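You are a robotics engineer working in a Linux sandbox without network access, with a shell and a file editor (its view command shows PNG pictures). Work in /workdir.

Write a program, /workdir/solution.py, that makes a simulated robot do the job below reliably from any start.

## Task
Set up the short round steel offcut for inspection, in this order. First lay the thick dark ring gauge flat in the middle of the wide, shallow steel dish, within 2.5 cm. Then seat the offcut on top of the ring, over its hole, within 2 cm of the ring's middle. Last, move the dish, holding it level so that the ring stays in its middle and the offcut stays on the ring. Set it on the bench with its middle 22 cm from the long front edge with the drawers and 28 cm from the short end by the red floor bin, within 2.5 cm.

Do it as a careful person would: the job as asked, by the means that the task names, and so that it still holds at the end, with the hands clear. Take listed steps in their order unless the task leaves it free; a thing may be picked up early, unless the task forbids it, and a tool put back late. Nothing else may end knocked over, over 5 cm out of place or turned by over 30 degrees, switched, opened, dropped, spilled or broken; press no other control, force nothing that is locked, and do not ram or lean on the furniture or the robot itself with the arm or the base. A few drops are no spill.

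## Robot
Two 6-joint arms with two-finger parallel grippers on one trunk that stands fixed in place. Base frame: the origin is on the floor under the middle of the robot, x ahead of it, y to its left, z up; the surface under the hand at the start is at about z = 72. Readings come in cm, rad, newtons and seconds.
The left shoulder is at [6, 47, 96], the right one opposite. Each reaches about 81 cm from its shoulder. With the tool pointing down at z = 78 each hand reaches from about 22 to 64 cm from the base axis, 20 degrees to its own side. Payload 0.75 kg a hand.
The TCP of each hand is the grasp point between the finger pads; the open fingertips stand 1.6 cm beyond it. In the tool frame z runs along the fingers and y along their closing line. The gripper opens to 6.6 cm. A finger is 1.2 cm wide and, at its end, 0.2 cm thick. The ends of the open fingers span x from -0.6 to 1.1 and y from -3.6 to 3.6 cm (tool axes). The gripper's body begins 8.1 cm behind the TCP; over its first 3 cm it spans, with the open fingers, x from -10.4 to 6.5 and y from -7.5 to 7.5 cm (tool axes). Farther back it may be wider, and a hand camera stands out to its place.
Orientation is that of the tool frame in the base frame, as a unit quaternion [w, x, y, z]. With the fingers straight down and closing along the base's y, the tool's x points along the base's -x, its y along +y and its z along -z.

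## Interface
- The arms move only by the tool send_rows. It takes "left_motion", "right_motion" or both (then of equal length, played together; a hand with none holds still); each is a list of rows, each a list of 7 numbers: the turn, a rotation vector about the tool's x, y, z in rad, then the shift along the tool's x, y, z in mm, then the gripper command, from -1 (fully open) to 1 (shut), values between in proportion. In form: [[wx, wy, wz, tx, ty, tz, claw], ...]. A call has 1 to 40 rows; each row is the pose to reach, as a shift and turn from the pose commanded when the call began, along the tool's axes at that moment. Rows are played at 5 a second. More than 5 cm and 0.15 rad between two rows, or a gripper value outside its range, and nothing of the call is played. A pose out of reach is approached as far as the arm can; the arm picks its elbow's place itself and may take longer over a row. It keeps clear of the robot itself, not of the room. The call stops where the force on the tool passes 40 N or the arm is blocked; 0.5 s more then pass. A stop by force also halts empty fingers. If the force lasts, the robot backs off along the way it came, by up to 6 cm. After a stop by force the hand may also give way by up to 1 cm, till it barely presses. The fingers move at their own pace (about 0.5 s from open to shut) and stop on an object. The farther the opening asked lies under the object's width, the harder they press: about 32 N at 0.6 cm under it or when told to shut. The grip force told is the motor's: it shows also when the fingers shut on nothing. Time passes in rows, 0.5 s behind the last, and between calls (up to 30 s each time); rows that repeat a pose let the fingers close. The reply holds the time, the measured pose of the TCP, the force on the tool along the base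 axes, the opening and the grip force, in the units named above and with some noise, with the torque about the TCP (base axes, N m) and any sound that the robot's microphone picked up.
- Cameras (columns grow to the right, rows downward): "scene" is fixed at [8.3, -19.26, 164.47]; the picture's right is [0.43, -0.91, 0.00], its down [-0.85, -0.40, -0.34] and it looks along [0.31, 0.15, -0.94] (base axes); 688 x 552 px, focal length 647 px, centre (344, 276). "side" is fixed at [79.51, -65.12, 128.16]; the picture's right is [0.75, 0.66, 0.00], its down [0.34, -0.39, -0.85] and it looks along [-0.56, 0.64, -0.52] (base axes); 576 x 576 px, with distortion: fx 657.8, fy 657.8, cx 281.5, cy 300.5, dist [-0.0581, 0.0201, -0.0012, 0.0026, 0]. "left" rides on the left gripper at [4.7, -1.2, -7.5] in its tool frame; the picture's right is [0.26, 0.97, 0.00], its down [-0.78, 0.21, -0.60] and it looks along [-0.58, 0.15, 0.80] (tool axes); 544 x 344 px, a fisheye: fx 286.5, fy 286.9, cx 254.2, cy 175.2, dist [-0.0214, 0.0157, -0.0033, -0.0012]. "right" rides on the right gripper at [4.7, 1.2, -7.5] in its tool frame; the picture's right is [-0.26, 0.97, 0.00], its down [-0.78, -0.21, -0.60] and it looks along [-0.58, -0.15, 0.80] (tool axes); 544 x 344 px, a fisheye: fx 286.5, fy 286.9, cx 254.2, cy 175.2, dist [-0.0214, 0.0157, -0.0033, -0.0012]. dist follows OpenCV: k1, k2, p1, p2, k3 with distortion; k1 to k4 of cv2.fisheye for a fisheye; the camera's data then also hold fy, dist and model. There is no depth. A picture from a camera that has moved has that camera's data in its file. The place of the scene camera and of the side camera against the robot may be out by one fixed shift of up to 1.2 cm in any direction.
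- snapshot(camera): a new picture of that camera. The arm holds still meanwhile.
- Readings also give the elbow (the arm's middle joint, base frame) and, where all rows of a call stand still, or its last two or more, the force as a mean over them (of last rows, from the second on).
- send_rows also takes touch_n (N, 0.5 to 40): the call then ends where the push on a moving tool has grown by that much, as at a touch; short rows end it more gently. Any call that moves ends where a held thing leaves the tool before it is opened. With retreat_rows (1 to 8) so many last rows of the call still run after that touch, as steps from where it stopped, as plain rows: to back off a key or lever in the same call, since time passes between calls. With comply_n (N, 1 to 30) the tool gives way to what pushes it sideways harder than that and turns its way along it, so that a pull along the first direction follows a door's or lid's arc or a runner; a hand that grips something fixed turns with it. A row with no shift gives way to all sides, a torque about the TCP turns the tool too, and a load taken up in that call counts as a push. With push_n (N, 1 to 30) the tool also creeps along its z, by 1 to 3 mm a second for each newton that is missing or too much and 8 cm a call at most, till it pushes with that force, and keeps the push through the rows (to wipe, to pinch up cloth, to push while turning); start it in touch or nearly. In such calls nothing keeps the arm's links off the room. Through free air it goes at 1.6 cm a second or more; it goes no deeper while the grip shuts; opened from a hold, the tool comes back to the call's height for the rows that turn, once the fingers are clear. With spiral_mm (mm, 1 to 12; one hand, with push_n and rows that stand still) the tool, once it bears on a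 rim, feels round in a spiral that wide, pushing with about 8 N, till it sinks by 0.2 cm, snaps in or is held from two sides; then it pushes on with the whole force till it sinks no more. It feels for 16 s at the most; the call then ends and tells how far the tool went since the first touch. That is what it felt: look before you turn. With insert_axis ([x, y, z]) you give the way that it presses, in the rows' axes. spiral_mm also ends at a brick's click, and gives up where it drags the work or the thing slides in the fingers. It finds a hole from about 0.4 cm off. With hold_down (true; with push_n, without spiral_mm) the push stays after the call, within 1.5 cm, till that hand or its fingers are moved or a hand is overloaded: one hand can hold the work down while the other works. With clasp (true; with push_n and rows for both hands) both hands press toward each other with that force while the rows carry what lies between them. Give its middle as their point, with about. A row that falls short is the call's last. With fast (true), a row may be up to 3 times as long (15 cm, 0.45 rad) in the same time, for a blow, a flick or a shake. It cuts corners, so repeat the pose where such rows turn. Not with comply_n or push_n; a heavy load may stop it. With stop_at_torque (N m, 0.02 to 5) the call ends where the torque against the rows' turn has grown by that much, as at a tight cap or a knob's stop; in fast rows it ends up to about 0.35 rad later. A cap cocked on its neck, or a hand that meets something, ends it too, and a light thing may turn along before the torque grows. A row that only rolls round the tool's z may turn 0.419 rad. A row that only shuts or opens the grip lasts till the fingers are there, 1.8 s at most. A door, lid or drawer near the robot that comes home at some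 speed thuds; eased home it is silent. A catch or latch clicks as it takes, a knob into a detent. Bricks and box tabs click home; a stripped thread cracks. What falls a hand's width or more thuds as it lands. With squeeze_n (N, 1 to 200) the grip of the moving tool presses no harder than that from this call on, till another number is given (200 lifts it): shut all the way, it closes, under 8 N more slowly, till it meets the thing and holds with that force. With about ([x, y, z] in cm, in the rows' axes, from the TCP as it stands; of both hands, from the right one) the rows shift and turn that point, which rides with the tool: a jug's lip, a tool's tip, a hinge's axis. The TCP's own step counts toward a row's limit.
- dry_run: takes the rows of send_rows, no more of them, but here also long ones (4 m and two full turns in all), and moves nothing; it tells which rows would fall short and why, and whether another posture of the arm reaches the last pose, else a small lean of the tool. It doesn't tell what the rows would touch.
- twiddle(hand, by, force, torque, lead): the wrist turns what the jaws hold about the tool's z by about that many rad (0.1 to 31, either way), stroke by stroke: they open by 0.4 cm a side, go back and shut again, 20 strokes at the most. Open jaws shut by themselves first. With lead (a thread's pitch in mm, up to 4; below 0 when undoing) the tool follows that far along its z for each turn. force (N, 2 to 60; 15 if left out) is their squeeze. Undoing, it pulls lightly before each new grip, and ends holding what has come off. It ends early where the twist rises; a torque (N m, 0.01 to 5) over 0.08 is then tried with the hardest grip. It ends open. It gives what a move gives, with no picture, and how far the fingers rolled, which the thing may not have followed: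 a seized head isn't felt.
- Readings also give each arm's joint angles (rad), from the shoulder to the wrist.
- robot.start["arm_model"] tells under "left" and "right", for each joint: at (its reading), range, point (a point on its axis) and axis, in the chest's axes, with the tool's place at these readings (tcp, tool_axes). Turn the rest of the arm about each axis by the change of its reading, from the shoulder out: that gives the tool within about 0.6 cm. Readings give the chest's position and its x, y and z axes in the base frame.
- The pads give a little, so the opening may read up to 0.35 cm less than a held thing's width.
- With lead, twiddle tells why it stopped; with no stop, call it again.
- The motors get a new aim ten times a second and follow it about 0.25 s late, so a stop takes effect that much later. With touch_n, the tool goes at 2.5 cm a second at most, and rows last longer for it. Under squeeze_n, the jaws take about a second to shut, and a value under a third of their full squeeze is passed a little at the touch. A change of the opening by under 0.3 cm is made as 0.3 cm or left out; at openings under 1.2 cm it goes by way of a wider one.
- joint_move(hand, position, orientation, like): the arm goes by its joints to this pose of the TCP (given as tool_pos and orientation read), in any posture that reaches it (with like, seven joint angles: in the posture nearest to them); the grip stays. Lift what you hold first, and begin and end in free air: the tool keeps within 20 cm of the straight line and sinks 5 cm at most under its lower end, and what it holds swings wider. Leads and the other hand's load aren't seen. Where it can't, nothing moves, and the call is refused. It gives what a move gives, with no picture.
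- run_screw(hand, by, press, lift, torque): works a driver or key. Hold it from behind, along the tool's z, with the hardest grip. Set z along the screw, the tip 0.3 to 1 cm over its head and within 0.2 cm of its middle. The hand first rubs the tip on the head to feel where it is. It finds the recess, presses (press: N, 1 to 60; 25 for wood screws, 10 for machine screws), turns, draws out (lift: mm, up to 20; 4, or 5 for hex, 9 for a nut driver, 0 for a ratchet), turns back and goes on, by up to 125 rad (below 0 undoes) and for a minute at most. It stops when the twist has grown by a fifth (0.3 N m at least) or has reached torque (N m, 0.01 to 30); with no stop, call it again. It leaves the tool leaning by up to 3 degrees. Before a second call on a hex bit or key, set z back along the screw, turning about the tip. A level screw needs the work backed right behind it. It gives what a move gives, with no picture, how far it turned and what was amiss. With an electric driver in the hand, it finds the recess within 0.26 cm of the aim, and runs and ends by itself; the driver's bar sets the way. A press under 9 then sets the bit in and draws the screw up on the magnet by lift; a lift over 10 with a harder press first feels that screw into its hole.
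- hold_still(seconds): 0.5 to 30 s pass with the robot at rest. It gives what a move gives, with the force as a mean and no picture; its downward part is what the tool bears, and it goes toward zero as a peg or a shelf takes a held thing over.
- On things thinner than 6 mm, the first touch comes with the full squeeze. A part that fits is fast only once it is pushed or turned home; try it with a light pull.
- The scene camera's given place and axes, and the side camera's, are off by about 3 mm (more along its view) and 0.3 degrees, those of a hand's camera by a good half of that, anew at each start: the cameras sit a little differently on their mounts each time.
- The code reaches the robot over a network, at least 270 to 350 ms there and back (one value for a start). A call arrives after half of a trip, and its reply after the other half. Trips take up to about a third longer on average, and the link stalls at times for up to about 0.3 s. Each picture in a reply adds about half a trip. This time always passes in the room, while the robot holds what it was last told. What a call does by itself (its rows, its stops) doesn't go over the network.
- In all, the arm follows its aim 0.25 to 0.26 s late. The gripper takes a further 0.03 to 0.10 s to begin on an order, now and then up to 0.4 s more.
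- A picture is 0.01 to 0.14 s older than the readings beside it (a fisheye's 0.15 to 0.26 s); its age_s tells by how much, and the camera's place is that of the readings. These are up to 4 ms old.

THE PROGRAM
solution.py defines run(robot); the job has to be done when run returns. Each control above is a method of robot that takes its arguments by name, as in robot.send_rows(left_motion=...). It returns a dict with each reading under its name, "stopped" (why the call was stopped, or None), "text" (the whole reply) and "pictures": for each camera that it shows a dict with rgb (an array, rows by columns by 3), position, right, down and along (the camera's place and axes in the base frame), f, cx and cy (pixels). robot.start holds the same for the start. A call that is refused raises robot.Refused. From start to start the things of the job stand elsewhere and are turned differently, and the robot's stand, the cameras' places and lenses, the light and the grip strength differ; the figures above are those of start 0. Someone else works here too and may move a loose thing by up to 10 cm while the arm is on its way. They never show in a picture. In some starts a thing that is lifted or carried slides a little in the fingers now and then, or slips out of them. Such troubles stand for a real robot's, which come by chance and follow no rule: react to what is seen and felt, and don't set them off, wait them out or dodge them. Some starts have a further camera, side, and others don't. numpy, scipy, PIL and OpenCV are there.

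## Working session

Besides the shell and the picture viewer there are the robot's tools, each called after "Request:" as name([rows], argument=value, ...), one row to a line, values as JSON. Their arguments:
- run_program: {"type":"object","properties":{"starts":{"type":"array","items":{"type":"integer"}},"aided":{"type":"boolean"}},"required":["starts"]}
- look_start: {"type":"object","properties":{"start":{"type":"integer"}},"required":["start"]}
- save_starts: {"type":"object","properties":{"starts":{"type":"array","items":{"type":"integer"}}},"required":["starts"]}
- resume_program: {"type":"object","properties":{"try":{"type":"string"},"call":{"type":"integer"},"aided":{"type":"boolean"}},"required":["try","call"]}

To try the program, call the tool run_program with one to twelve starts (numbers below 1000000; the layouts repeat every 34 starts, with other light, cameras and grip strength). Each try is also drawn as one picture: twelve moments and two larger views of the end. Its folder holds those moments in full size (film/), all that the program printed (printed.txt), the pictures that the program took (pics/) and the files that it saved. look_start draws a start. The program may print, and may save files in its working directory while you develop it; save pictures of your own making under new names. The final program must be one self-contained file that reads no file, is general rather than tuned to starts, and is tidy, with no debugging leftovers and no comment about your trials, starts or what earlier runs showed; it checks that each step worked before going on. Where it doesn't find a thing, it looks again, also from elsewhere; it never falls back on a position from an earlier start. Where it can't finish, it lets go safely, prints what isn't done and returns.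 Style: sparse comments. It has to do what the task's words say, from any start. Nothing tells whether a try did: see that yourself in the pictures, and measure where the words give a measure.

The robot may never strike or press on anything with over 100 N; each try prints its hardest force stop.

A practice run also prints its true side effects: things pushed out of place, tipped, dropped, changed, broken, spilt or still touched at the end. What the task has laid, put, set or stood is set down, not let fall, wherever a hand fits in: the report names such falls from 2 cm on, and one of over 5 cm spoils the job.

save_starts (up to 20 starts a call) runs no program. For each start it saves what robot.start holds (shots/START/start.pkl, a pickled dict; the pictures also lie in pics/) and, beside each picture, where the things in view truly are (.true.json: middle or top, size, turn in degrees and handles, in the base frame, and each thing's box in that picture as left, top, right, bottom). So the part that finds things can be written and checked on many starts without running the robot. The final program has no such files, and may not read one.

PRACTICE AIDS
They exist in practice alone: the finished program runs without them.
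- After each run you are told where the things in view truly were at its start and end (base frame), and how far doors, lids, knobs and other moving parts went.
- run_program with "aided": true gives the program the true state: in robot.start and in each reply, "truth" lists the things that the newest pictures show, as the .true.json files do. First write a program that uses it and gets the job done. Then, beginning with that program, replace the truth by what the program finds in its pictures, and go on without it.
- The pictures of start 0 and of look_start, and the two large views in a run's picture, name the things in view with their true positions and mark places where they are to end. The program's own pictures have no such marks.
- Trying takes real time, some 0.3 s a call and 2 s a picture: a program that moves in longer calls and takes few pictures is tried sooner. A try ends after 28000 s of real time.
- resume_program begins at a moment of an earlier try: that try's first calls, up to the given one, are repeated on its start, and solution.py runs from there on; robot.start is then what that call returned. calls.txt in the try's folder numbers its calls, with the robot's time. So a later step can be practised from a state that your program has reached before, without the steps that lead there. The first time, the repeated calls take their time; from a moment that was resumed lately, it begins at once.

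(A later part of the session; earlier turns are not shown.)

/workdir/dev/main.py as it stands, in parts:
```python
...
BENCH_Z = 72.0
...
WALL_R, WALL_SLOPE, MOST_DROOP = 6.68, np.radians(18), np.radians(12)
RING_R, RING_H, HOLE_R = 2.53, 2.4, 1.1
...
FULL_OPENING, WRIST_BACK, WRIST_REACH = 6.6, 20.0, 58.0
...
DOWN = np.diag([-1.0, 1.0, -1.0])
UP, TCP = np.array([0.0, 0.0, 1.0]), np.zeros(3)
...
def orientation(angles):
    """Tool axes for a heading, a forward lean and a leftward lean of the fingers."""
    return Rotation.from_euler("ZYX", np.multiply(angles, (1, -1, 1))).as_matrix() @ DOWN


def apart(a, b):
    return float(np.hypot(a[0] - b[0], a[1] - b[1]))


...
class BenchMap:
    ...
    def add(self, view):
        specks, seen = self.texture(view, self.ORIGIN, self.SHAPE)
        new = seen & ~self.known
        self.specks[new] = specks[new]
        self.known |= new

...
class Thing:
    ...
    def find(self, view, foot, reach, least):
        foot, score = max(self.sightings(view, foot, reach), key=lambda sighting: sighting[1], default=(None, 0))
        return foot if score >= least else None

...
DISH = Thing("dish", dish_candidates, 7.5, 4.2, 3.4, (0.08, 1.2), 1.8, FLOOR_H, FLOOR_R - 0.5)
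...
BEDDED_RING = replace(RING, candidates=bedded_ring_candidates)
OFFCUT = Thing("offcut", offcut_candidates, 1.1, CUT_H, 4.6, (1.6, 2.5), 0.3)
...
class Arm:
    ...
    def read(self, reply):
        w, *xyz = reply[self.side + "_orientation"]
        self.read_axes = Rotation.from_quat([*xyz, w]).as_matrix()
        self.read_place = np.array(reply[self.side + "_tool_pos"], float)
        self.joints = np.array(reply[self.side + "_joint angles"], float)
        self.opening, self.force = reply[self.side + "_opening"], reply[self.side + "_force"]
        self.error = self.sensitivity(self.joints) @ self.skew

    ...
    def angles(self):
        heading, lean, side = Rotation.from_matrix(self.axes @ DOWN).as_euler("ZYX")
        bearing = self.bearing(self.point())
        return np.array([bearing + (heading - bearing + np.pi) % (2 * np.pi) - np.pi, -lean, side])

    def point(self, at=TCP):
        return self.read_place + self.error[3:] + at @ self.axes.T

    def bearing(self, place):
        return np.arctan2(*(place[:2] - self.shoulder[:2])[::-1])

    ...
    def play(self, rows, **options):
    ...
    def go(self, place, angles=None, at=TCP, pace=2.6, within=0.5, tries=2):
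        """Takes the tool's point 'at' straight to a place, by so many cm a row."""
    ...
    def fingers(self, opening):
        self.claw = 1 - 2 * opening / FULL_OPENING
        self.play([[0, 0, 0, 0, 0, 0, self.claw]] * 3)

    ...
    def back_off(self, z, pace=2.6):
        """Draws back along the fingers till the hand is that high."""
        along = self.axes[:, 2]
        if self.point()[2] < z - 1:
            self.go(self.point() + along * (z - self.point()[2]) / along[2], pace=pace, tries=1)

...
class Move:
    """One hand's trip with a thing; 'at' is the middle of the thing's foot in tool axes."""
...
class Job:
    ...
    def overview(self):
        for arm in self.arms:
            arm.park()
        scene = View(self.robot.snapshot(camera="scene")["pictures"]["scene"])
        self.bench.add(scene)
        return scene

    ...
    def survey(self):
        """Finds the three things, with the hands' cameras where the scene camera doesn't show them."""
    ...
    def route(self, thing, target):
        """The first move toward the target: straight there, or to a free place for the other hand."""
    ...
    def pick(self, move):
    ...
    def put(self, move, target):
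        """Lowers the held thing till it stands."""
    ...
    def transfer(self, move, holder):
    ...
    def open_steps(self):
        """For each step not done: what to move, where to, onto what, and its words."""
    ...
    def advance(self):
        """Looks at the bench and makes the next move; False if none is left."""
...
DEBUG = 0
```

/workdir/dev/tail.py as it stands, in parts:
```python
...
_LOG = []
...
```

Request:
run_program(starts=[1,16,29,31], aided=true)

```text
start 1: the program ran to its end; ended at 1139 s after 602 calls; force stops 0; side effects: none; picture: runs/020_start1/film.png
truly, at the start (base frame, cm): thread ring gauge middle [47.8, -19.4, 73.2], turned -96.0 degrees; steel parts dish middle [33.6, -35.8, 74.1], turned -101.0 degrees; steel offcut middle [27.5, -16.7, 72.7], turned 180.0 degrees; steel bench top top [49.0, -65.0, 72.0], turned -180.0 degrees; green start button middle [61.6, -46.0, 79.1], slid to -0.0 (shut 0.0, open 0.4); black stop button middle [61.6, -52.5, 79.1], slid to -0.0 (shut 0.0, open 0.4); outfeed switch middle [61.6, -39.0, 79.7], turned to 0.0 degrees (shut 0.0, open 60.0); blue reset button middle [61.6, -59.0, 79.1], slid to -0.0 (shut 0.0, open 0.4); infeed switch middle [61.6, -32.0, 79.7], turned to 0.0 degrees (shut 0.0, open 60.0); bolt middle [49.0, -3.6, 72.9], turned 180.0 degrees; red emergency stop middle [63.0, -66.3, 80.9], slid to 0.0 (shut 0.0, open 0.6); white jog dies button middle [71.5, -46.0, 79.1], slid to -0.0 (shut 0.0, open 0.4); grey jog pusher button middle [71.5, -52.5, 79.1], slid to -0.0 (shut 0.0, open 0.4); work lamp switch middle [71.5, -39.0, 79.7], turned to 60.0 degrees (shut 0.0, open 60.0); yellow zero button middle [71.5, -59.0, 79.1], slid to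 -0.0 (shut 0.0, open 0.4); coolant pump switch middle [71.5, -32.0, 79.7], turned to 60.0 degrees (shut 0.0, open 60.0)
truly, at the end (base frame, cm): thread ring gauge middle [40.9, -30.3, 74.6], turned -56.0 degrees; steel parts dish middle [38.1, -29.1, 74.1], turned -8.0 degrees; steel offcut middle [42.1, -32.1, 76.5], turned -110.0 degrees; steel bench top top [49.0, -65.0, 72.0], turned -180.0 degrees; outfeed switch middle [61.6, -39.0, 79.7], turned to 0.0 degrees (shut 0.0, open 60.0); green start button middle [61.6, -46.0, 79.1], slid to -0.0 (shut 0.0, open 0.4); infeed switch middle [61.6, -32.0, 79.7], turned to 0.0 degrees (shut 0.0, open 60.0); black stop button middle [61.6, -52.5, 79.1], slid to -0.0 (shut 0.0, open 0.4); blue reset button middle [61.6, -59.0, 79.1], slid to -0.0 (shut 0.0, open 0.4); work lamp switch middle [71.5, -39.0, 79.7], turned to 60.0 degrees (shut 0.0, open 60.0); white jog dies button middle [71.5, -46.0, 79.1], slid to -0.0 (shut 0.0, open 0.4); coolant pump switch middle [71.5, -32.0, 79.7], turned to 60.0 degrees (shut 0.0, open 60.0); grey jog pusher button middle [71.5, -52.5, 79.1], slid to -0.0 (shut 0.0, open 0.4); bronze drive nut middle [66.0, -15.0, 74.0], turned 180.0 degrees; bolt middle [49.0, -3.6, 72.9], turned 180.0 degrees; yellow zero button middle [71.5, -59.0, 79.1], slid to -0.0 (shut 0.0, open 0.4)
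truly, parts that move: green start button slides from 0 (shut) to 4 (open) mm: -0 at the start, -0 to -0 on the way, -0 at the end; black stop button slides from 0 (shut) to 4 (open) mm: -0 at the start, -0 to -0 on the way, -0 at the end; outfeed switch turns from 0 (shut) to 60 (open) degrees: 0 at the start, 0 to 0 on the way, 0 at the end; blue reset button slides from 0 (shut) to 4 (open) mm: -0 at the start, -0 to -0 on the way, -0 at the end; infeed switch turns from 0 (shut) to 60 (open) degrees: 0 at the start, 0 to 0 on the way, 0 at the end; red emergency stop slides from 0 (shut) to 6 (open) mm: 0 at the start, 0 to 0 on the way, 0 at the end; white jog dies button slides from 0 (shut) to 4 (open) mm: -0 at the start, -0 to -0 on the way, -0 at the end; grey jog pusher button slides from 0 (shut) to 4 (open) mm: -0 at the start, -0 to -0 on the way, -0 at the end
RESULT ring 3.4 offcut 2.2 tilt 5 goal 36.4 most dish tilt 6

start 16: the program ran to its end; ended at 1163 s after 605 calls; force stops 0; side effects: none; picture: runs/020_start16/film.png
truly, at the start (base frame, cm): thread ring gauge middle [24.5, -12.4, 73.2], turned -177.0 degrees; steel parts dish middle [40.0, -38.2, 74.1], turned -36.0 degrees; steel offcut middle [29.3, -5.1, 72.7], turned 84.0 degrees; bolt middle [46.9, -7.0, 72.9], turned 180.0 degrees; outfeed switch middle [66.6, -39.0, 79.7], turned to 0.0 degrees (shut 0.0, open 60.0); left bench drawer middle [37.5, -15.0, 60.3], slid to 0.0 (shut 0.0, open 38.0); green start button middle [66.6, -46.0, 79.1], slid to -0.0 (shut 0.0, open 0.4); infeed switch middle [66.6, -32.0, 79.7], turned to 0.0 degrees (shut 0.0, open 60.0); black stop button middle [66.6, -52.5, 79.1], slid to -0.0 (shut 0.0, open 0.4); blue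 reset button middle [66.6, -59.0, 79.1], slid to -0.0 (shut 0.0, open 0.4)
truly, at the end (base frame, cm): thread ring gauge middle [38.0, -30.3, 74.6], turned -135.0 degrees; steel parts dish middle [37.6, -28.7, 74.1], turned -15.0 degrees; steel offcut middle [41.4, -31.7, 74.1], turned 92.0 degrees; outfeed switch middle [66.6, -39.0, 79.7], turned to 0.0 degrees (shut 0.0, open 60.0); infeed switch middle [66.6, -32.0, 79.7], turned to 0.0 degrees (shut 0.0, open 60.0); green start button middle [66.6, -46.0, 79.1], slid to -0.0 (shut 0.0, open 0.4); left bench drawer middle [37.5, -15.0, 60.3], slid to 0.0 (shut 0.0, open 38.0); black stop button middle [66.6, -52.5, 79.1], slid to -0.0 (shut 0.0, open 0.4); bolt middle [46.9, -7.0, 72.9], turned 180.0 degrees; blue reset button middle [66.6, -59.0, 79.1], slid to -0.0 (shut 0.0, open 0.4); work lamp switch middle [76.5, -39.0, 79.7], turned to 60.0 degrees (shut 0.0, open 60.0); coolant pump switch middle [76.5, -32.0, 79.7], turned to 60.0 degrees (shut 0.0, open 60.0); white jog dies button middle [76.5, -46.0, 79.1], slid to -0.0 (shut 0.0, open 0.4); grey jog pusher button middle [76.5, -52.5, 79.1], slid to -0.0 (shut 0.0, open 0.4); bronze drive nut middle [71.0, -15.0, 74.0], turned 180.0 degrees
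truly, parts that move: outfeed switch turns from 0 (shut) to 60 (open) degrees: 0 at the start, 0 to 0 on the way, 0 at the end; left bench drawer slides from 0 (shut) to 380 (open) mm: 0 at the start, 0 to 0 on the way, 0 at the end; green start button slides from 0 (shut) to 4 (open) mm: -0 at the start, -0 to -0 on the way, -0 at the end; infeed switch turns from 0 (shut) to 60 (open) degrees: 0 at the start, 0 to 0 on the way, 0 at the end; black stop button slides from 0 (shut) to 4 (open) mm: -0 at the start, -0 to -0 on the way, -0 at the end; blue reset button slides from 0 (shut) to 4 (open) mm: -0 at the start, -0 to -0 on the way, -0 at the end; red emergency stop slides from 0 (shut) to 6 (open) mm: 0 at the start, 0 to 0 on the way, 0 at the end; yellow zero button slides from 0 (shut) to 4 (open) mm: -0 at the start, -0 to -0 on the way, -0 at the end
RESULT ring 1.8 offcut 3.8 tilt 0 goal 36.0 most dish tilt 6

start 29: the program ran to its end; ended at 1125 s after 598 calls; force stops 0; side effects: none; picture: runs/020_start29/film.png
truly, at the start (base frame, cm): thread ring gauge middle [49.3, -7.9, 73.2], turned 127.0 degrees; steel parts dish middle [45.2, -32.6, 74.1], turned -10.0 degrees; steel offcut middle [30.4, -2.1, 72.7], turned -38.0 degrees; bolt middle [54.0, 1.7, 72.9], turned 180.0 degrees; left bench drawer middle [37.5, -15.0, 60.3], slid to 0.0 (shut 0.0, open 38.0); infeed switch middle [66.6, -32.0, 79.7], turned to 0.0 degrees (shut 0.0, open 60.0); outfeed switch middle [66.6, -39.0, 79.7], turned to 0.0 degrees (shut 0.0, open 60.0); green start button middle [66.6, -46.0, 79.1], slid to -0.0 (shut 0.0, open 0.4); bronze drive nut middle [70.0, -7.0, 74.0], turned -160.0 degrees; bronze drive nut middle [71.0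, 2.0, 74.0], turned -140.0 degrees; black stop button middle [66.6, -52.5, 79.1], slid to -0.0 (shut 0.0, open 0.4)
truly, at the end (base frame, cm): thread ring gauge middle [40.7, -40.9, 74.6], turned 150.0 degrees; steel parts dish middle [38.0, -40.4, 74.1], turned 76.0 degrees; steel offcut middle [40.6, -40.9, 76.5], turned -16.0 degrees; black stop button middle [66.6, -52.5, 79.1], slid to -0.0 (shut 0.0, open 0.4); green start button middle [66.6, -46.0, 79.1], slid to -0.0 (shut 0.0, open 0.4); outfeed switch middle [66.6, -39.0, 79.7], turned to 0.0 degrees (shut 0.0, open 60.0); infeed switch middle [66.6, -32.0, 79.7], turned to 0.0 degrees (shut 0.0, open 60.0); grey jog pusher button middle [76.5, -52.5, 79.1], slid to -0.0 (shut 0.0, open 0.4); white jog dies button middle [76.5, -46.0, 79.1], slid to -0.0 (shut 0.0, open 0.4); work lamp switch middle [76.5, -39.0, 79.7], turned to 60.0 degrees (shut 0.0, open 60.0); left bench drawer middle [37.5, -15.0, 60.3], slid to 0.0 (shut 0.0, open 38.0); coolant pump switch middle [76.5, -32.0, 79.7], turned to 60.0 degrees (shut 0.0, open 60.0)
truly, parts that move: left bench drawer slides from 0 (shut) to 380 (open) mm: 0 at the start, 0 to 0 on the way, 0 at the end; infeed switch turns from 0 (shut) to 60 (open) degrees: 0 at the start, 0 to 0 on the way, 0 at the end; outfeed switch turns from 0 (shut) to 60 (open) degrees: 0 at the start, 0 to 0 on the way, 0 at the end; green start button slides from 0 (shut) to 4 (open) mm: -0 at the start, -0 to -0 on the way, -0 at the end; black stop button slides from 0 (shut) to 4 (open) mm: -0 at the start, -0 to -0 on the way, -0 at the end; yellow zero button slides from 0 (shut) to 4 (open) mm: -0 at the start, -0 to -0 on the way, -0 at the end; grey jog pusher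 button slides from 0 (shut) to 4 (open) mm: -0 at the start, -0 to -0 on the way, -0 at the end; coolant pump switch turns from 0 (shut) to 60 (open) degrees: 60 at the start, 60 to 60 on the way, 60 at the end
RESULT ring 2.8 offcut 0.2 tilt 8 goal 47.6 most dish tilt 6

start 31: the program ran to its end; ended at 1183 s after 623 calls; force stops 0; side effects: none; picture: runs/020_start31/film.png
truly, at the start (base frame, cm): thread ring gauge middle [36.9, -6.2, 73.2], turned 49.0 degrees; steel parts dish middle [41.5, -44.8, 74.1], turned -37.0 degrees; steel offcut middle [42.6, -12.9, 72.7], turned 101.0 degrees; steel bench top top [54.0, -65.0, 72.0], turned -180.0 degrees; outfeed switch middle [66.6, -39.0, 79.7], turned to 0.0 degrees (shut 0.0, open 60.0); infeed switch middle [66.6, -32.0, 79.7], turned to 0.0 degrees (shut 0.0, open 60.0); bolt middle [54.0, -12.0, 72.9], turned 180.0 degrees; green start button middle [66.6, -46.0, 79.1], slid to -0.0 (shut 0.0, open 0.4); black stop button middle [66.6, -52.5, 79.1], slid to -0.0 (shut 0.0, open 0.4)
truly, at the end (base frame, cm): thread ring gauge middle [40.6, -30.4, 74.6], turned 83.0 degrees; steel parts dish middle [37.7, -29.1, 74.1], turned 44.0 degrees; steel offcut middle [40.4, -30.4, 76.5], turned 149.0 degrees; steel bench top top [54.0, -65.0, 72.0], turned -180.0 degrees; left bench drawer middle [37.5, -15.0, 60.3], slid to 0.0 (shut 0.0, open 38.0); outfeed switch middle [66.6, -39.0, 79.7], turned to 0.0 degrees (shut 0.0, open 60.0); infeed switch middle [66.6, -32.0, 79.7], turned to 0.0 degrees (shut 0.0, open 60.0); green start button middle [66.6, -46.0, 79.1], slid to -0.0 (shut 0.0, open 0.4); bolt middle [54.0, -12.0, 72.9], turned 180.0 degrees; black stop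 button middle [66.6, -52.5, 79.1], slid to -0.0 (shut 0.0, open 0.4); blue reset button middle [66.6, -59.0, 79.1], slid to -0.0 (shut 0.0, open 0.4); work lamp switch middle [76.5, -39.0, 79.7], turned to 60.0 degrees (shut 0.0, open 60.0); coolant pump switch middle [76.5, -32.0, 79.7], turned to 60.0 degrees (shut 0.0, open 60.0); white jog dies button middle [76.5, -46.0, 79.1], slid to -0.0 (shut 0.0, open 0.4); red emergency stop middle [68.0, -66.3, 80.9], slid to 0.0 (shut 0.0, open 0.6); bronze drive nut middle [71.0, -15.0, 74.0], turned 180.0 degrees
truly, parts that move: outfeed switch turns from 0 (shut) to 60 (open) degrees: 0 at the start, 0 to 0 on the way, 0 at the end; infeed switch turns from 0 (shut) to 60 (open) degrees: 0 at the start, 0 to 0 on the way, 0 at the end; green start button slides from 0 (shut) to 4 (open) mm: -0 at the start, -0 to -0 on the way, -0 at the end; black stop button slides from 0 (shut) to 4 (open) mm: -0 at the start, -0 to -0 on the way, -0 at the end; blue reset button slides from 0 (shut) to 4 (open) mm: -0 at the start, -0 to -0 on the way, -0 at the end; red emergency stop slides from 0 (shut) to 6 (open) mm: 0 at the start, 0 to 0 on the way, 0 at the end; yellow zero button slides from 0 (shut) to 4 (open) mm: -0 at the start, -0 to -0 on the way, -0 at the end; grey jog pusher button slides from 0 (shut) to 4 (open) mm: -0 at the start, -0 to -0 on the way, -0 at the end
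RESULT ring 3.1 offcut 0.4 tilt 3 goal 36.6 most dish tilt 12
```

```bash
cd /workdir/runs; for d in 020_*; do echo $d; grep "EXP\|setback\|Error" $d/dbg.txt | sort -s -k2,2 | cut -c1-170; done
```

```text
020_start1
 EXP flat tip 1.93 0.25 0.37/5/0.9 0.37/5/0.9 0.37/5/1.0 0.37/5/0.9 0.37/5/0.9 0.37/5/0.9
 EXP flat tip 1.85 0.25 0.37/4/0.1 0.37/4/0.2 0.37/5/0.2 0.37/4/0.2 0.37/4/0.2 0.37/5/0.2
 EXP flat tip 1.72 0.25 0.34/3/0.1 0.34/4/0.1 0.34/3/0.1 0.34/4/0.1 0.34/4/0.1 0.34/4/0.1
 EXP flat-deep tip 1.10 0.28 0.34/2/0.1 0.34/2/0.1 0.34/1/0.1 0.34/1/0.1 0.34/2/0.1 0.34/2/0.1
 EXP flat-deep tip 1.10 0.28 0.40/3/0.1 0.40/3/0.1 0.40/4/0.2 0.40/4/0.1 0.40/3/0.1 0.40/4/0.1
 EXP flat-deep tip 1.31 0.25 0.31/2/0.1 0.34/4/0.1 0.37/4/0.0 0.37/5/0.1 0.37/4/0.1 0.37/5/0.1
 EXP flat-lean tip 1.97 0.28 0.31/3/0.3 0.31/3/0.2 0.31/4/0.3 0.31/3/0.3 0.31/3/0.3 0.34/3/0.2
 EXP flat-lean tip 2.07 0.31 0.37/3/0.2 0.37/2/0.3 0.37/3/0.2 0.37/2/0.2 0.37/2/0.2 0.37/2/0.2
 EXP flat-lean tip 1.99 0.25 0.25/5/2.3 0.28/5/2.3 0.28/4/2.3 0.28/4/2.3 0.25/5/2.2 0.25/5/2.2
 EXP joint tip 2.02 0.31 0.34/2/0.1 0.34/2/0.1 0.34/2/0.2 0.40/3/0.3 0.40/2/0.1 0.31/5/0.3
 EXP joint tip 2.00 0.40 0.31/3/0.2 0.31/2/0.1 0.31/3/0.2 0.31/3/0.1 0.31/3/0.1 0.31/3/0.1
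 EXP joint tip 1.88 0.25 0.25/2/0.2 0.25/2/0.2 0.25/2/0.2 0.25/2/0.2 0.28/1/0.1 0.40/6/0.1
 EXP joint-deep tip 1.18 0.28 0.31/4/0.1 0.25/2/0.1 0.25/2/0.1 0.25/2/0.1 0.25/3/0.1 0.25/3/0.1
 EXP joint-deep tip 1.21 0.28 0.25/3/0.2 0.25/2/0.0 0.28/1/0.1 0.28/1/0.1 0.25/0/0.1 0.28/1/0.1
 EXP joint-deep tip 1.30 0.28 0.28/3/0.2 0.28/1/0.2 0.28/0/0.1 0.25/3/0.2 0.28/1/0.1 0.25/4/0.3
020_start16
 EXP flat tip 1.84 0.25 0.39/4/0.6 0.39/4/0.7 0.39/4/0.6 0.39/4/0.6 0.41/5/0.7 0.41/6/0.6
 EXP flat tip 2.04 0.25 0.38/5/1.5 0.22/2/1.4 0.25/0/1.4 0.22/4/1.5 0.25/0/1.5 0.22/4/1.5
 EXP flat tip 1.91 0.25 0.39/4/3.7 0.39/4/3.8 0.42/5/3.7 0.41/5/3.8 0.41/4/3.7 0.41/5/3.7
 EXP flat-deep tip 1.14 0.38 0.49/4/0.9 0.49/5/0.9 0.49/4/0.9 0.49/4/0.9 0.50/5/0.9 0.50/5/0.9
 EXP flat-deep tip 1.29 0.34 0.43/4/3.8 0.45/4/3.8 0.45/4/3.8 0.45/4/3.8 0.45/5/3.7 0.45/4/3.8
 EXP flat-deep tip 1.46 0.27 0.38/4/3.7 0.38/4/3.7 0.38/4/3.7 0.38/4/3.8 0.41/5/3.8 0.36/4/3.8
 EXP flat-lean tip 1.98 0.25 0.29/2/1.7 0.34/2/1.5 0.31/2/1.5 0.32/2/1.6 0.31/1/1.6 0.34/2/1.6
 EXP flat-lean tip 2.11 0.25 0.27/3/3.8 0.27/2/3.7 0.27/2/3.8 0.27/2/3.8 0.27/2/3.7 0.27/2/3.8
 EXP flat-lean tip 2.00 0.27 0.29/0/3.8 0.29/0/3.7 0.29/1/3.7 0.31/0/3.7 0.31/1/3.7 0.31/0/3.8
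 EXP joint tip 1.86 0.41 0.45/1/0.6 0.45/1/0.7 0.45/1/0.6 0.45/1/0.6 0.45/1/0.7 0.45/1/0.5
 EXP joint tip 1.76 0.41 0.41/1/3.7 0.41/1/3.7 0.41/2/3.7 0.41/1/3.7 0.41/1/3.7 0.41/1/3.7
 EXP joint tip 1.81 0.41 0.42/1/3.9 0.42/2/3.9 0.43/0/3.9 0.43/1/3.9 0.43/1/3.8 0.43/1/3.9
 EXP joint-deep tip 1.47 0.41 0.43/1/1.6 0.43/0/1.5 0.43/0/1.5 0.45/0/1.5 0.45/1/1.5 0.45/0/1.5
 EXP joint-deep tip 1.42 0.43 0.45/1/3.8 0.45/1/3.8 0.45/1/3.7 0.43/1/3.7 0.45/1/3.8 0.43/1/3.8
 EXP joint-deep tip 1.29 0.43 0.39/3/3.6 0.39/2/3.7 0.39/2/3.6 0.39/2/3.7 0.41/2/3.7 0.39/2/3.7
020_start29
 EXP flat tip 1.81 0.25 0.35/5/0.9 0.38/5/0.9 0.38/6/0.9 0.38/5/0.9 0.38/5/0.9 0.38/4/0.9
 EXP flat tip 1.91 0.25 0.35/4/0.1 0.35/4/0.1 0.35/5/0.1 0.35/5/0.2 0.38/4/0.1 0.38/5/0.1
 EXP flat tip 2.12 0.25 0.35/5/0.1 0.38/5/0.2 0.38/5/0.3 0.38/4/0.1 0.38/5/0.3 0.38/5/0.2
 EXP flat-deep tip 1.31 0.25 0.35/3/0.5 0.35/4/0.5 0.35/4/0.5 0.35/4/0.5 0.35/4/0.6 0.35/4/0.6
 EXP flat-deep tip 1.29 0.25 0.35/3/0.1 0.35/3/0.1 0.35/3/0.1 0.35/4/0.1 0.35/3/0.1 0.35/4/0.1
 EXP flat-deep tip 1.09 0.30 0.38/2/0.1 0.38/3/0.1 0.38/2/0.1 0.38/2/0.1 0.38/2/0.1 0.38/2/0.1
 EXP flat-lean tip 1.81 0.28 0.30/4/0.1 0.30/4/0.1 0.30/4/0.1 0.30/4/0.1 0.30/3/0.1 0.30/3/0.1
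 EXP flat-lean tip 2.17 0.25 0.25/2/0.3 0.25/2/0.2 0.25/2/0.1 0.25/2/0.1 0.25/2/0.2 0.25/2/0.1
 EXP flat-lean tip 1.95 0.25 0.28/5/0.2 0.28/4/0.3 0.28/4/0.2 0.28/4/0.2 0.28/4/0.2 0.28/4/0.2
 EXP joint tip 1.90 0.25 0.25/2/0.6 0.25/2/0.6 0.25/2/0.6 0.25/2/0.6 0.25/2/0.6 0.25/2/0.6
 EXP joint tip 1.90 0.40 0.30/3/0.1 0.30/4/0.2 0.30/3/0.2 0.30/4/0.2 0.30/3/0.1 0.30/3/0.2
 EXP joint tip 1.83 0.25 0.25/3/0.1 0.25/3/0.1 0.25/3/0.1 0.25/3/0.1 0.25/3/0.2 0.25/3/0.1
 EXP joint-deep tip 1.30 0.25 0.25/3/0.1 0.25/3/0.2 0.25/3/0.2 0.25/3/0.2 0.25/3/0.1 0.25/2/0.1
 EXP joint-deep tip 1.21 0.38 0.40/2/0.1 0.40/1/0.1 0.40/1/0.1 0.40/1/0.1 0.40/1/0.1 0.40/1/0.1
 EXP joint-deep tip 1.16 0.42 0.33/3/0.2 0.33/3/0.1 0.33/3/0.2 0.33/3/0.2 0.33/3/0.2 0.33/2/0.2
020_start31
 EXP flat tip 1.90 0.24 0.35/4/1.0 0.35/4/1.1 0.35/4/1.1 0.35/4/1.0 0.35/4/1.0 0.35/5/1.1
 EXP flat tip 1.66 0.26 0.35/4/0.3 0.35/4/0.3 0.35/5/0.3 0.35/4/0.3 0.35/4/0.3 0.35/4/0.3
 EXP flat tip 1.70 0.24 0.26/2/0.1 0.26/2/0.1 0.26/2/0.1 0.27/2/0.1 0.27/1/0.1 0.27/1/0.1
 EXP flat-deep tip 1.58 0.26 0.35/4/0.8 0.35/4/0.8 0.37/5/0.8 0.37/6/0.8 0.35/5/0.8 0.34/5/0.7
 EXP flat-deep tip 1.22 0.35 0.46/3/0.1 0.22/6/0.0 0.22/3/0.1 0.29/9/0.1 0.22/2/0.1 0.26/8/0.1
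 EXP flat-deep tip 1.33 0.32 0.38/4/0.1 0.40/3/0.2 0.40/3/0.2 0.40/3/0.2 0.40/3/0.2 0.40/3/0.1
 EXP flat-lean tip 1.97 0.24 0.26/3/0.0 0.26/2/0.1 0.26/3/0.1 0.26/2/0.1 0.26/2/0.1 0.26/2/0.1
 EXP flat-lean tip 2.02 0.24 0.26/4/0.1 0.26/4/0.1 0.26/3/0.1 0.26/3/0.1 0.26/4/0.1 0.26/3/0.1
 EXP flat-lean tip 1.92 0.26 0.27/4/0.5 0.27/3/0.4 0.27/3/0.4 0.27/3/0.5 0.27/3/0.4 0.27/3/0.4
 EXP joint tip 1.70 0.42 0.35/3/0.8 0.35/3/0.7 0.35/3/0.7 0.35/3/0.7 0.37/3/0.7 0.35/3/0.7
 EXP joint tip 1.89 0.43 0.34/4/0.1 0.34/3/0.1 0.34/3/0.1 0.27/1/0.1 0.27/2/0.2 0.27/1/0.1
 EXP joint tip 1.91 0.40 0.35/4/0.1 0.32/3/0.1 0.32/3/0.0 0.32/3/0.0 0.32/3/0.1 0.32/3/0.1
 EXP joint-deep tip 1.45 0.37 0.34/3/0.0 0.27/3/0.1 0.27/3/0.0 0.27/4/0.0 0.27/3/0.1 0.27/4/0.0
 EXP joint-deep tip 1.37 0.34 0.35/2/0.1 0.35/1/0.0 0.35/2/0.1 0.35/1/0.1 0.35/2/0.0 0.35/4/0.2
 EXP joint-deep tip 1.41 0.38 0.38/2/0.4 0.38/1/0.4 0.38/2/0.4 0.43/6/0.4 0.43/7/0.4 0.43/6/0.4
 setback the ring is not where it was
```

```bash
cd /workdir/dev; python3 - <<'E'
s=open('main.py').read()
def rep(a,b):
    global s
    assert s.count(a)==1,(s.count(a),a)
    s=s.replace(a,b)
rep('''    return Rotation.from_euler("ZYX", np.multiply(angles, (1, -1, 1))).as_matrix() @ DOWN''','''    heading, lean, side = angles
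    return Rotation.from_euler("ZXY", (heading, side, -lean)).as_matrix() @ DOWN''')
rep('''heading, lean, side = Rotation.from_matrix(self.axes @ DOWN).as_euler("ZYX")''','''heading, side, lean = Rotation.from_matrix(self.axes @ DOWN).as_euler("ZXY")''')
open('main.py','w').write(s)
E
cat > exp_c.py <<'E'

def experiment(R):
    global DEBUG
    job = Job(R); job.goal = np.array([40., 10, 72]); DEBUG = 0
    def stack():
      for _ in range(6):
        try:
            job.survey(); st = job.open_steps()
            if st[0][0] is DISH: return True
            job.advance()
        except Missing: return False
        except Setback as e:
            print(' setback', e)
            if _ > 2: return False
    ok = stack()
    arm = job.arms[1]; rnd = np.random.default_rng(int(abs(R.start['right_tool_pos'][0]) * 100))
    def truth():
        return {t['name'].split()[-1]: t for t in R.snapshot(camera='right')['truth']}
    def grip(opening, how):
        claw = lambda o: [0, 0, 0, 0, 0, 0, 1 - 2 * o / FULL_OPENING]
        arm.claw = claw(opening)[-1]
        if how == 'fast': arm.play([claw(opening)] * 3)
        elif how == 'steps': arm.play([claw(o) for o in ((1.6, 1.2, 0.85, 0.5, 0.15, 0, 0) if opening == 0 else (0.15, 0.5, 0.85, 1.2, opening))])
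        else: arm.play([claw(opening)] * 3, squeeze_n=60); arm.play([claw(opening)] * 2, squeeze_n=200)
    last = {}
    def moved():
        T = truth(); now = {k: np.array(T[k]['centre'][:2]) for k in ('dish', 'gauge', 'offcut') if k in T}
        s = '-'
        if len(now) == 3 and len(last) == 3:
            s = '%.1f,%.1f' % (np.linalg.norm(now['gauge'] - now['dish'] - last['gauge'] + last['dish']), np.linalg.norm(now['offcut'] - now['gauge'] - last['offcut'] + last['gauge']))
        last.clear(); last.update(now); last_T[:] = [T]
        return '%s/%.2f/%d' % (s, arm.opening, T['dish']['tilt'])
    last_T = []
    def cycle(tl, how, shake):
        try:
            scene = job.overview()
            src = DISH.find(scene, np.array([41., -30, 72]), 25, 0.3); job.places['dish'] = src
            yaw = [t for t in R.snapshot(camera='scene')['truth'] if t['name'].endswith('dish')][0]['yaw']
            h = arm.bearing(src) + np.radians(rnd.uniform(-25, 5)); phase = ((np.degrees(h) - yaw) / (360 / 14) + 0.5) % 1 - 0.5
            take = (h, np.radians(tl), WALL_SLOPE); depth = 1.8 + 0.5 + 0.3 * abs(np.sin(take[1])) - 0.15 * (tl != 0)
            at = (0, 0, 1.1) + (0, WALL_R, -depth) @ orientation((0, *take[1:]))
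            move = Move(arm, DISH, src, src, at, take, take, 0); out = []
            def f(o): last.clear(); moved(); grip(o, how)
            arm.fingers = f
            try: job.pick(move)
            finally: del arm.fingers
            out.append('grip ' + moved())
            start = arm.point(move.at); lean = np.add(take, (0, 0, np.radians(0)))
            arm.go(start + 3.2 * UP, lean, move.at, pace=0.35, within=0.35); out.append('lift ' + moved())
            droop = last_T[0]['dish']['tilt']; lean = np.add(take, (0, 0, np.radians(min(droop, 10))))
            end = np.array([37., -34 + (4 if start[1] < -34 else -4), 72])
            arm.go(end + 3.0 * UP, lean, move.at, pace=0.9, within=0.35); out.append('go ' + moved())
            if shake:
                up = UP @ arm.axes * 10
                for amp in (1.5, 3, 4.5, 7):
                    arm.play([[0, 0, 0, *(a * up), 1] for a in (amp, amp, 0, amp, amp, amp, amp / 2, 0, 0)], fast=True); out.append(moved().split('/', 1)[1])
            job.put(move, np.r_[arm.point(move.at)[:2], 72]); out.append('put ' + moved())
            grip(DISH.gap, how); out.append('open ' + moved())
            print(' EXP', 'S' if shake else 'J', tl, how, 'ph %.2f' % phase, *out)
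        except Setback as e:
            print(' EXP', tl, 'setback', e, *out)
        try:
            arm.fingers(DISH.gap); arm.back_off(BENCH_Z + 9, pace=1.0)
        except Setback as e: print(' EXP setback2', e)
        del _LOG[1:]
    for how in ('fast', 'steps', 'squeeze') * 3:
        cycle(22, how, False)
        T = last_T[0]
        if ok and 'offcut' in T and not 0.45 < apart(T['offcut']['centre'], T['gauge']['centre']) < 1.3:
            try:
                job.survey(); job.transfer(job.route(OFFCUT, job.places['ring'] + RING_H * UP), BEDDED_RING)
            except Setback as e: print(' setback', e); ok = False
    for tl in (0, 22, -20, 32) * 3:
        cycle(tl, 'steps', True)
E
cat main.py tail.py exp_c.py > ../solution.py; python3 -m py_compile ../solution.py
```

```text
(no output)
```

Request:
run_program(starts=[1,5,16,31], aided=true)

```text
start 1: the program ran to its end; ended at 1443 s after 844 calls; force stops 0; side effects: none; picture: runs/021_start1/film.png
truly, at the start (base frame, cm): thread ring gauge middle [47.8, -19.4, 73.2], turned -96.0 degrees; steel parts dish middle [33.6, -35.8, 74.1], turned -101.0 degrees; steel offcut middle [27.5, -16.7, 72.7], turned 180.0 degrees; steel bench top top [49.0, -65.0, 72.0], turned -180.0 degrees; green start button middle [61.6, -46.0, 79.1], slid to -0.0 (shut 0.0, open 0.4); black stop button middle [61.6, -52.5, 79.1], slid to -0.0 (shut 0.0, open 0.4); outfeed switch middle [61.6, -39.0, 79.7], turned to 0.0 degrees (shut 0.0, open 60.0); blue reset button middle [61.6, -59.0, 79.1], slid to -0.0 (shut 0.0, open 0.4); infeed switch middle [61.6, -32.0, 79.7], turned to 0.0 degrees (shut 0.0, open 60.0); bolt middle [49.0, -3.6, 72.9], turned 180.0 degrees; red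 emergency stop middle [63.0, -66.3, 80.9], slid to 0.0 (shut 0.0, open 0.6); white jog dies button middle [71.5, -46.0, 79.1], slid to -0.0 (shut 0.0, open 0.4); grey jog pusher button middle [71.5, -52.5, 79.1], slid to -0.0 (shut 0.0, open 0.4); work lamp switch middle [71.5, -39.0, 79.7], turned to 60.0 degrees (shut 0.0, open 60.0); yellow zero button middle [71.5, -59.0, 79.1], slid to -0.0 (shut 0.0, open 0.4); coolant pump switch middle [71.5, -32.0, 79.7], turned to 60.0 degrees (shut 0.0, open 60.0)
truly, at the end (base frame, cm): thread ring gauge middle [37.7, -31.5, 74.6], turned -32.0 degrees; steel parts dish middle [35.8, -33.5, 74.1], turned -3.0 degrees; steel offcut middle [34.8, -29.1, 74.1], turned -34.0 degrees; steel bench top top [49.0, -65.0, 72.0], turned -180.0 degrees; outfeed switch middle [61.6, -39.0, 79.7], turned to 0.0 degrees (shut 0.0, open 60.0); infeed switch middle [61.6, -32.0, 79.7], turned to 0.0 degrees (shut 0.0, open 60.0); green start button middle [61.6, -46.0, 79.1], slid to -0.0 (shut 0.0, open 0.4); black stop button middle [61.6, -52.5, 79.1], slid to -0.0 (shut 0.0, open 0.4); blue reset button middle [61.6, -59.0, 79.1], slid to -0.0 (shut 0.0, open 0.4); work lamp switch middle [71.5, -39.0, 79.7], turned to 60.0 degrees (shut 0.0, open 60.0); coolant pump switch middle [71.5, -32.0, 79.7], turned to 60.0 degrees (shut 0.0, open 60.0); white jog dies button middle [71.5, -46.0, 79.1], slid to -0.0 (shut 0.0, open 0.4); grey jog pusher button middle [71.5, -52.5, 79.1], slid to -0.0 (shut 0.0, open 0.4); bronze drive nut middle [66.0, -15.0, 74.0], turned 180.0 degrees; bolt middle [49.0, -3.6, 72.9], turned 180.0 degrees; yellow zero button middle [71.5, -59.0, 79.1], slid to -0.0 (shut 0.0, open 0.4)
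truly, parts that move: green start button slides from 0 (shut) to 4 (open) mm: -0 at the start, -0 to -0 on the way, -0 at the end; black stop button slides from 0 (shut) to 4 (open) mm: -0 at the start, -0 to -0 on the way, -0 at the end; outfeed switch turns from 0 (shut) to 60 (open) degrees: 0 at the start, 0 to 0 on the way, 0 at the end; blue reset button slides from 0 (shut) to 4 (open) mm: -0 at the start, -0 to -0 on the way, -0 at the end; infeed switch turns from 0 (shut) to 60 (open) degrees: 0 at the start, 0 to 0 on the way, 0 at the end; red emergency stop slides from 0 (shut) to 6 (open) mm: 0 at the start, 0 to 0 on the way, 0 at the end; white jog dies button slides from 0 (shut) to 4 (open) mm: -0 at the start, -0 to -0 on the way, -0 at the end; grey jog pusher button slides from 0 (shut) to 4 (open) mm: -0 at the start, -0 to -0 on the way, -0 at the end
RESULT ring 2.5 offcut 3.8 tilt 171 goal 39.0 most dish tilt 12

start 5: the program ran to its end; ended at 1366 s after 797 calls; force stops 0; side effects: none; picture: runs/021_start5/film.png
truly, at the start (base frame, cm): thread ring gauge middle [48.6, -32.6, 73.2], turned 108.0 degrees; steel parts dish middle [44.9, -47.5, 74.1], turned 147.0 degrees; steel offcut middle [25.6, -35.9, 72.7], turned 52.0 degrees; steel bench top top [54.0, -65.0, 72.0], turned -180.0 degrees; bolt middle [54.0, -25.4, 72.9], turned 180.0 degrees; left bench drawer middle [37.5, -15.0, 60.3], slid to 0.0 (shut 0.0, open 38.0); outfeed switch middle [66.6, -39.0, 79.7], turned to 0.0 degrees (shut 0.0, open 60.0); infeed switch middle [66.6, -32.0, 79.7], turned to 0.0 degrees (shut 0.0, open 60.0); green start button middle [66.6, -46.0, 79.1], slid to -0.0 (shut 0.0, open 0.4); black stop button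 middle [66.6, -52.5, 79.1], slid to -0.0 (shut 0.0, open 0.4)
truly, at the end (base frame, cm): thread ring gauge middle [38.4, -28.4, 74.6], turned -97.0 degrees; steel parts dish middle [37.2, -30.5, 74.1], turned -19.0 degrees; steel offcut middle [33.6, -26.5, 74.5], turned 3.0 degrees; steel bench top top [54.0, -65.0, 72.0], turned -180.0 degrees; bolt middle [54.0, -25.4, 72.9], turned 180.0 degrees; outfeed switch middle [66.6, -39.0, 79.7], turned to 0.0 degrees (shut 0.0, open 60.0); green start button middle [66.6, -46.0, 79.1], slid to -0.0 (shut 0.0, open 0.4); infeed switch middle [66.6, -32.0, 79.7], turned to 0.0 degrees (shut 0.0, open 60.0); left bench drawer middle [37.5, -15.0, 60.3], slid to 0.0 (shut 0.0, open 38.0); black stop button middle [66.6, -52.5, 79.1], slid to -0.0 (shut 0.0, open 0.4); blue reset button middle [66.6, -59.0, 79.1], slid to -0.0 (shut 0.0, open 0.4); red emergency stop middle [68.0, -66.3, 80.9], slid to 0.0 (shut 0.0, open 0.6); work lamp switch middle [76.5, -39.0, 79.7], turned to 60.0 degrees (shut 0.0, open 60.0); white jog dies button middle [76.5, -46.0, 79.1], slid to -0.0 (shut 0.0, open 0.4); coolant pump switch middle [76.5, -32.0, 79.7], turned to 60.0 degrees (shut 0.0, open 60.0); grey jog pusher button middle [76.5, -52.5, 79.1], slid to -0.0 (shut 0.0, open 0.4)
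truly, parts that move: left bench drawer slides from 0 (shut) to 380 (open) mm: 0 at the start, 0 to 0 on the way, 0 at the end; outfeed switch turns from 0 (shut) to 60 (open) degrees: 0 at the start, 0 to 0 on the way, 0 at the end; infeed switch turns from 0 (shut) to 60 (open) degrees: 0 at the start, 0 to 0 on the way, 0 at the end; green start button slides from 0 (shut) to 4 (open) mm: -0 at the start, -0 to -0 on the way, -0 at the end; black stop button slides from 0 (shut) to 4 (open) mm: -0 at the start, -0 to -0 on the way, -0 at the end; blue reset button slides from 0 (shut) to 4 (open) mm: -0 at the start, -0 to -0 on the way, -0 at the end; red emergency stop slides from 0 (shut) to 6 (open) mm: 0 at the start, 0 to 0 on the way, 0 at the end; yellow zero button slides from 0 (shut) to 4 (open) mm: -0 at the start, -0 to -0 on the way, -0 at the end
RESULT ring 2.4 offcut 5.2 tilt 39 goal 37.7 most dish tilt 15

start 16: the program ran to its end; ended at 1681 s after 948 calls; force stops 0; side effects: none; picture: runs/021_start16/film.png
truly, at the start (base frame, cm): thread ring gauge middle [24.5, -12.4, 73.2], turned -177.0 degrees; steel parts dish middle [40.0, -38.2, 74.1], turned -36.0 degrees; steel offcut middle [29.3, -5.1, 72.7], turned 84.0 degrees; bolt middle [46.9, -7.0, 72.9], turned 180.0 degrees; outfeed switch middle [66.6, -39.0, 79.7], turned to 0.0 degrees (shut 0.0, open 60.0); left bench drawer middle [37.5, -15.0, 60.3], slid to 0.0 (shut 0.0, open 38.0); green start button middle [66.6, -46.0, 79.1], slid to -0.0 (shut 0.0, open 0.4); infeed switch middle [66.6, -32.0, 79.7], turned to 0.0 degrees (shut 0.0, open 60.0); black stop button middle [66.6, -52.5, 79.1], slid to -0.0 (shut 0.0, open 0.4); blue reset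 button middle [66.6, -59.0, 79.1], slid to -0.0 (shut 0.0, open 0.4)
truly, at the end (base frame, cm): thread ring gauge middle [37.4, -30.6, 74.6], turned -24.0 degrees; steel parts dish middle [35.1, -32.3, 74.1], turned 123.0 degrees; steel offcut middle [35.7, -37.5, 74.5], turned -111.0 degrees; outfeed switch middle [66.6, -39.0, 79.7], turned to 0.0 degrees (shut 0.0, open 60.0); green start button middle [66.6, -46.0, 79.1], slid to -0.0 (shut 0.0, open 0.4); infeed switch middle [66.6, -32.0, 79.7], turned to 0.0 degrees (shut 0.0, open 60.0); black stop button middle [66.6, -52.5, 79.1], slid to -0.0 (shut 0.0, open 0.4); blue reset button middle [66.6, -59.0, 79.1], slid to -0.0 (shut 0.0, open 0.4); bolt middle [46.9, -7.0, 72.9], turned 180.0 degrees; work lamp switch middle [76.5, -39.0, 79.7], turned to 60.0 degrees (shut 0.0, open 60.0); white jog dies button middle [76.5, -46.0, 79.1], slid to -0.0 (shut 0.0, open 0.4); coolant pump switch middle [76.5, -32.0, 79.7], turned to 60.0 degrees (shut 0.0, open 60.0); bronze drive nut middle [71.0, -15.0, 74.0], turned 180.0 degrees
truly, parts that move: outfeed switch turns from 0 (shut) to 60 (open) degrees: 0 at the start, 0 to 0 on the way, 0 at the end; left bench drawer slides from 0 (shut) to 380 (open) mm: 0 at the start, 0 to 0 on the way, 0 at the end; green start button slides from 0 (shut) to 4 (open) mm: -0 at the start, -0 to -0 on the way, -0 at the end; infeed switch turns from 0 (shut) to 60 (open) degrees: 0 at the start, 0 to 0 on the way, 0 at the end; black stop button slides from 0 (shut) to 4 (open) mm: -0 at the start, -0 to -0 on the way, -0 at the end; blue reset button slides from 0 (shut) to 4 (open) mm: -0 at the start, -0 to -0 on the way, -0 at the end; red emergency stop slides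 from 0 (shut) to 6 (open) mm: 0 at the start, 0 to 0 on the way, 0 at the end; yellow zero button slides from 0 (shut) to 4 (open) mm: -0 at the start, -0 to -0 on the way, -0 at the end
RESULT ring 3.6 offcut 3.7 tilt 72 goal 37.9 most dish tilt 26

start 31: the program ran to its end; ended at 1545 s after 895 calls; force stops 0; side effects: none; picture: runs/021_start31/film.png
truly, at the start (base frame, cm): thread ring gauge middle [36.9, -6.2, 73.2], turned 49.0 degrees; steel parts dish middle [41.5, -44.8, 74.1], turned -37.0 degrees; steel offcut middle [42.6, -12.9, 72.7], turned 101.0 degrees; steel bench top top [54.0, -65.0, 72.0], turned -180.0 degrees; outfeed switch middle [66.6, -39.0, 79.7], turned to 0.0 degrees (shut 0.0, open 60.0); infeed switch middle [66.6, -32.0, 79.7], turned to 0.0 degrees (shut 0.0, open 60.0); bolt middle [54.0, -12.0, 72.9], turned 180.0 degrees; green start button middle [66.6, -46.0, 79.1], slid to -0.0 (shut 0.0, open 0.4); black stop button middle [66.6, -52.5, 79.1], slid to -0.0 (shut 0.0, open 0.4)
truly, at the end (base frame, cm): thread ring gauge middle [39.7, -29.9, 74.6], turned 148.0 degrees; steel parts dish middle [36.8, -31.9, 74.1], turned 118.0 degrees; steel offcut middle [40.5, -29.7, 76.5], turned -115.0 degrees; steel bench top top [54.0, -65.0, 72.0], turned -180.0 degrees; green start button middle [66.6, -46.0, 79.1], slid to -0.0 (shut 0.0, open 0.4); outfeed switch middle [66.6, -39.0, 79.7], turned to 0.0 degrees (shut 0.0, open 60.0); infeed switch middle [66.6, -32.0, 79.7], turned to 0.0 degrees (shut 0.0, open 60.0); left bench drawer middle [37.5, -15.0, 60.3], slid to 0.0 (shut 0.0, open 38.0); bolt middle [54.0, -12.0, 72.9], turned 180.0 degrees; white jog dies button middle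 [76.5, -46.0, 79.1], slid to -0.0 (shut 0.0, open 0.4); work lamp switch middle [76.5, -39.0, 79.7], turned to 60.0 degrees (shut 0.0, open 60.0); coolant pump switch middle [76.5, -32.0, 79.7], turned to 60.0 degrees (shut 0.0, open 60.0)
truly, parts that move: outfeed switch turns from 0 (shut) to 60 (open) degrees: 0 at the start, 0 to 0 on the way, 0 at the end; infeed switch turns from 0 (shut) to 60 (open) degrees: 0 at the start, 0 to 0 on the way, 0 at the end; green start button slides from 0 (shut) to 4 (open) mm: -0 at the start, -0 to -0 on the way, -0 at the end; black stop button slides from 0 (shut) to 4 (open) mm: -0 at the start, -0 to -0 on the way, -0 at the end; blue reset button slides from 0 (shut) to 4 (open) mm: -0 at the start, -0 to -0 on the way, -0 at the end; red emergency stop slides from 0 (shut) to 6 (open) mm: 0 at the start, 0 to 0 on the way, 0 at the end; yellow zero button slides from 0 (shut) to 4 (open) mm: -0 at the start, -0 to -0 on the way, -0 at the end; grey jog pusher button slides from 0 (shut) to 4 (open) mm: -0 at the start, -0 to -0 on the way, -0 at the end
RESULT ring 3.5 offcut 0.8 tilt 0 goal 39.1 most dish tilt 30
```

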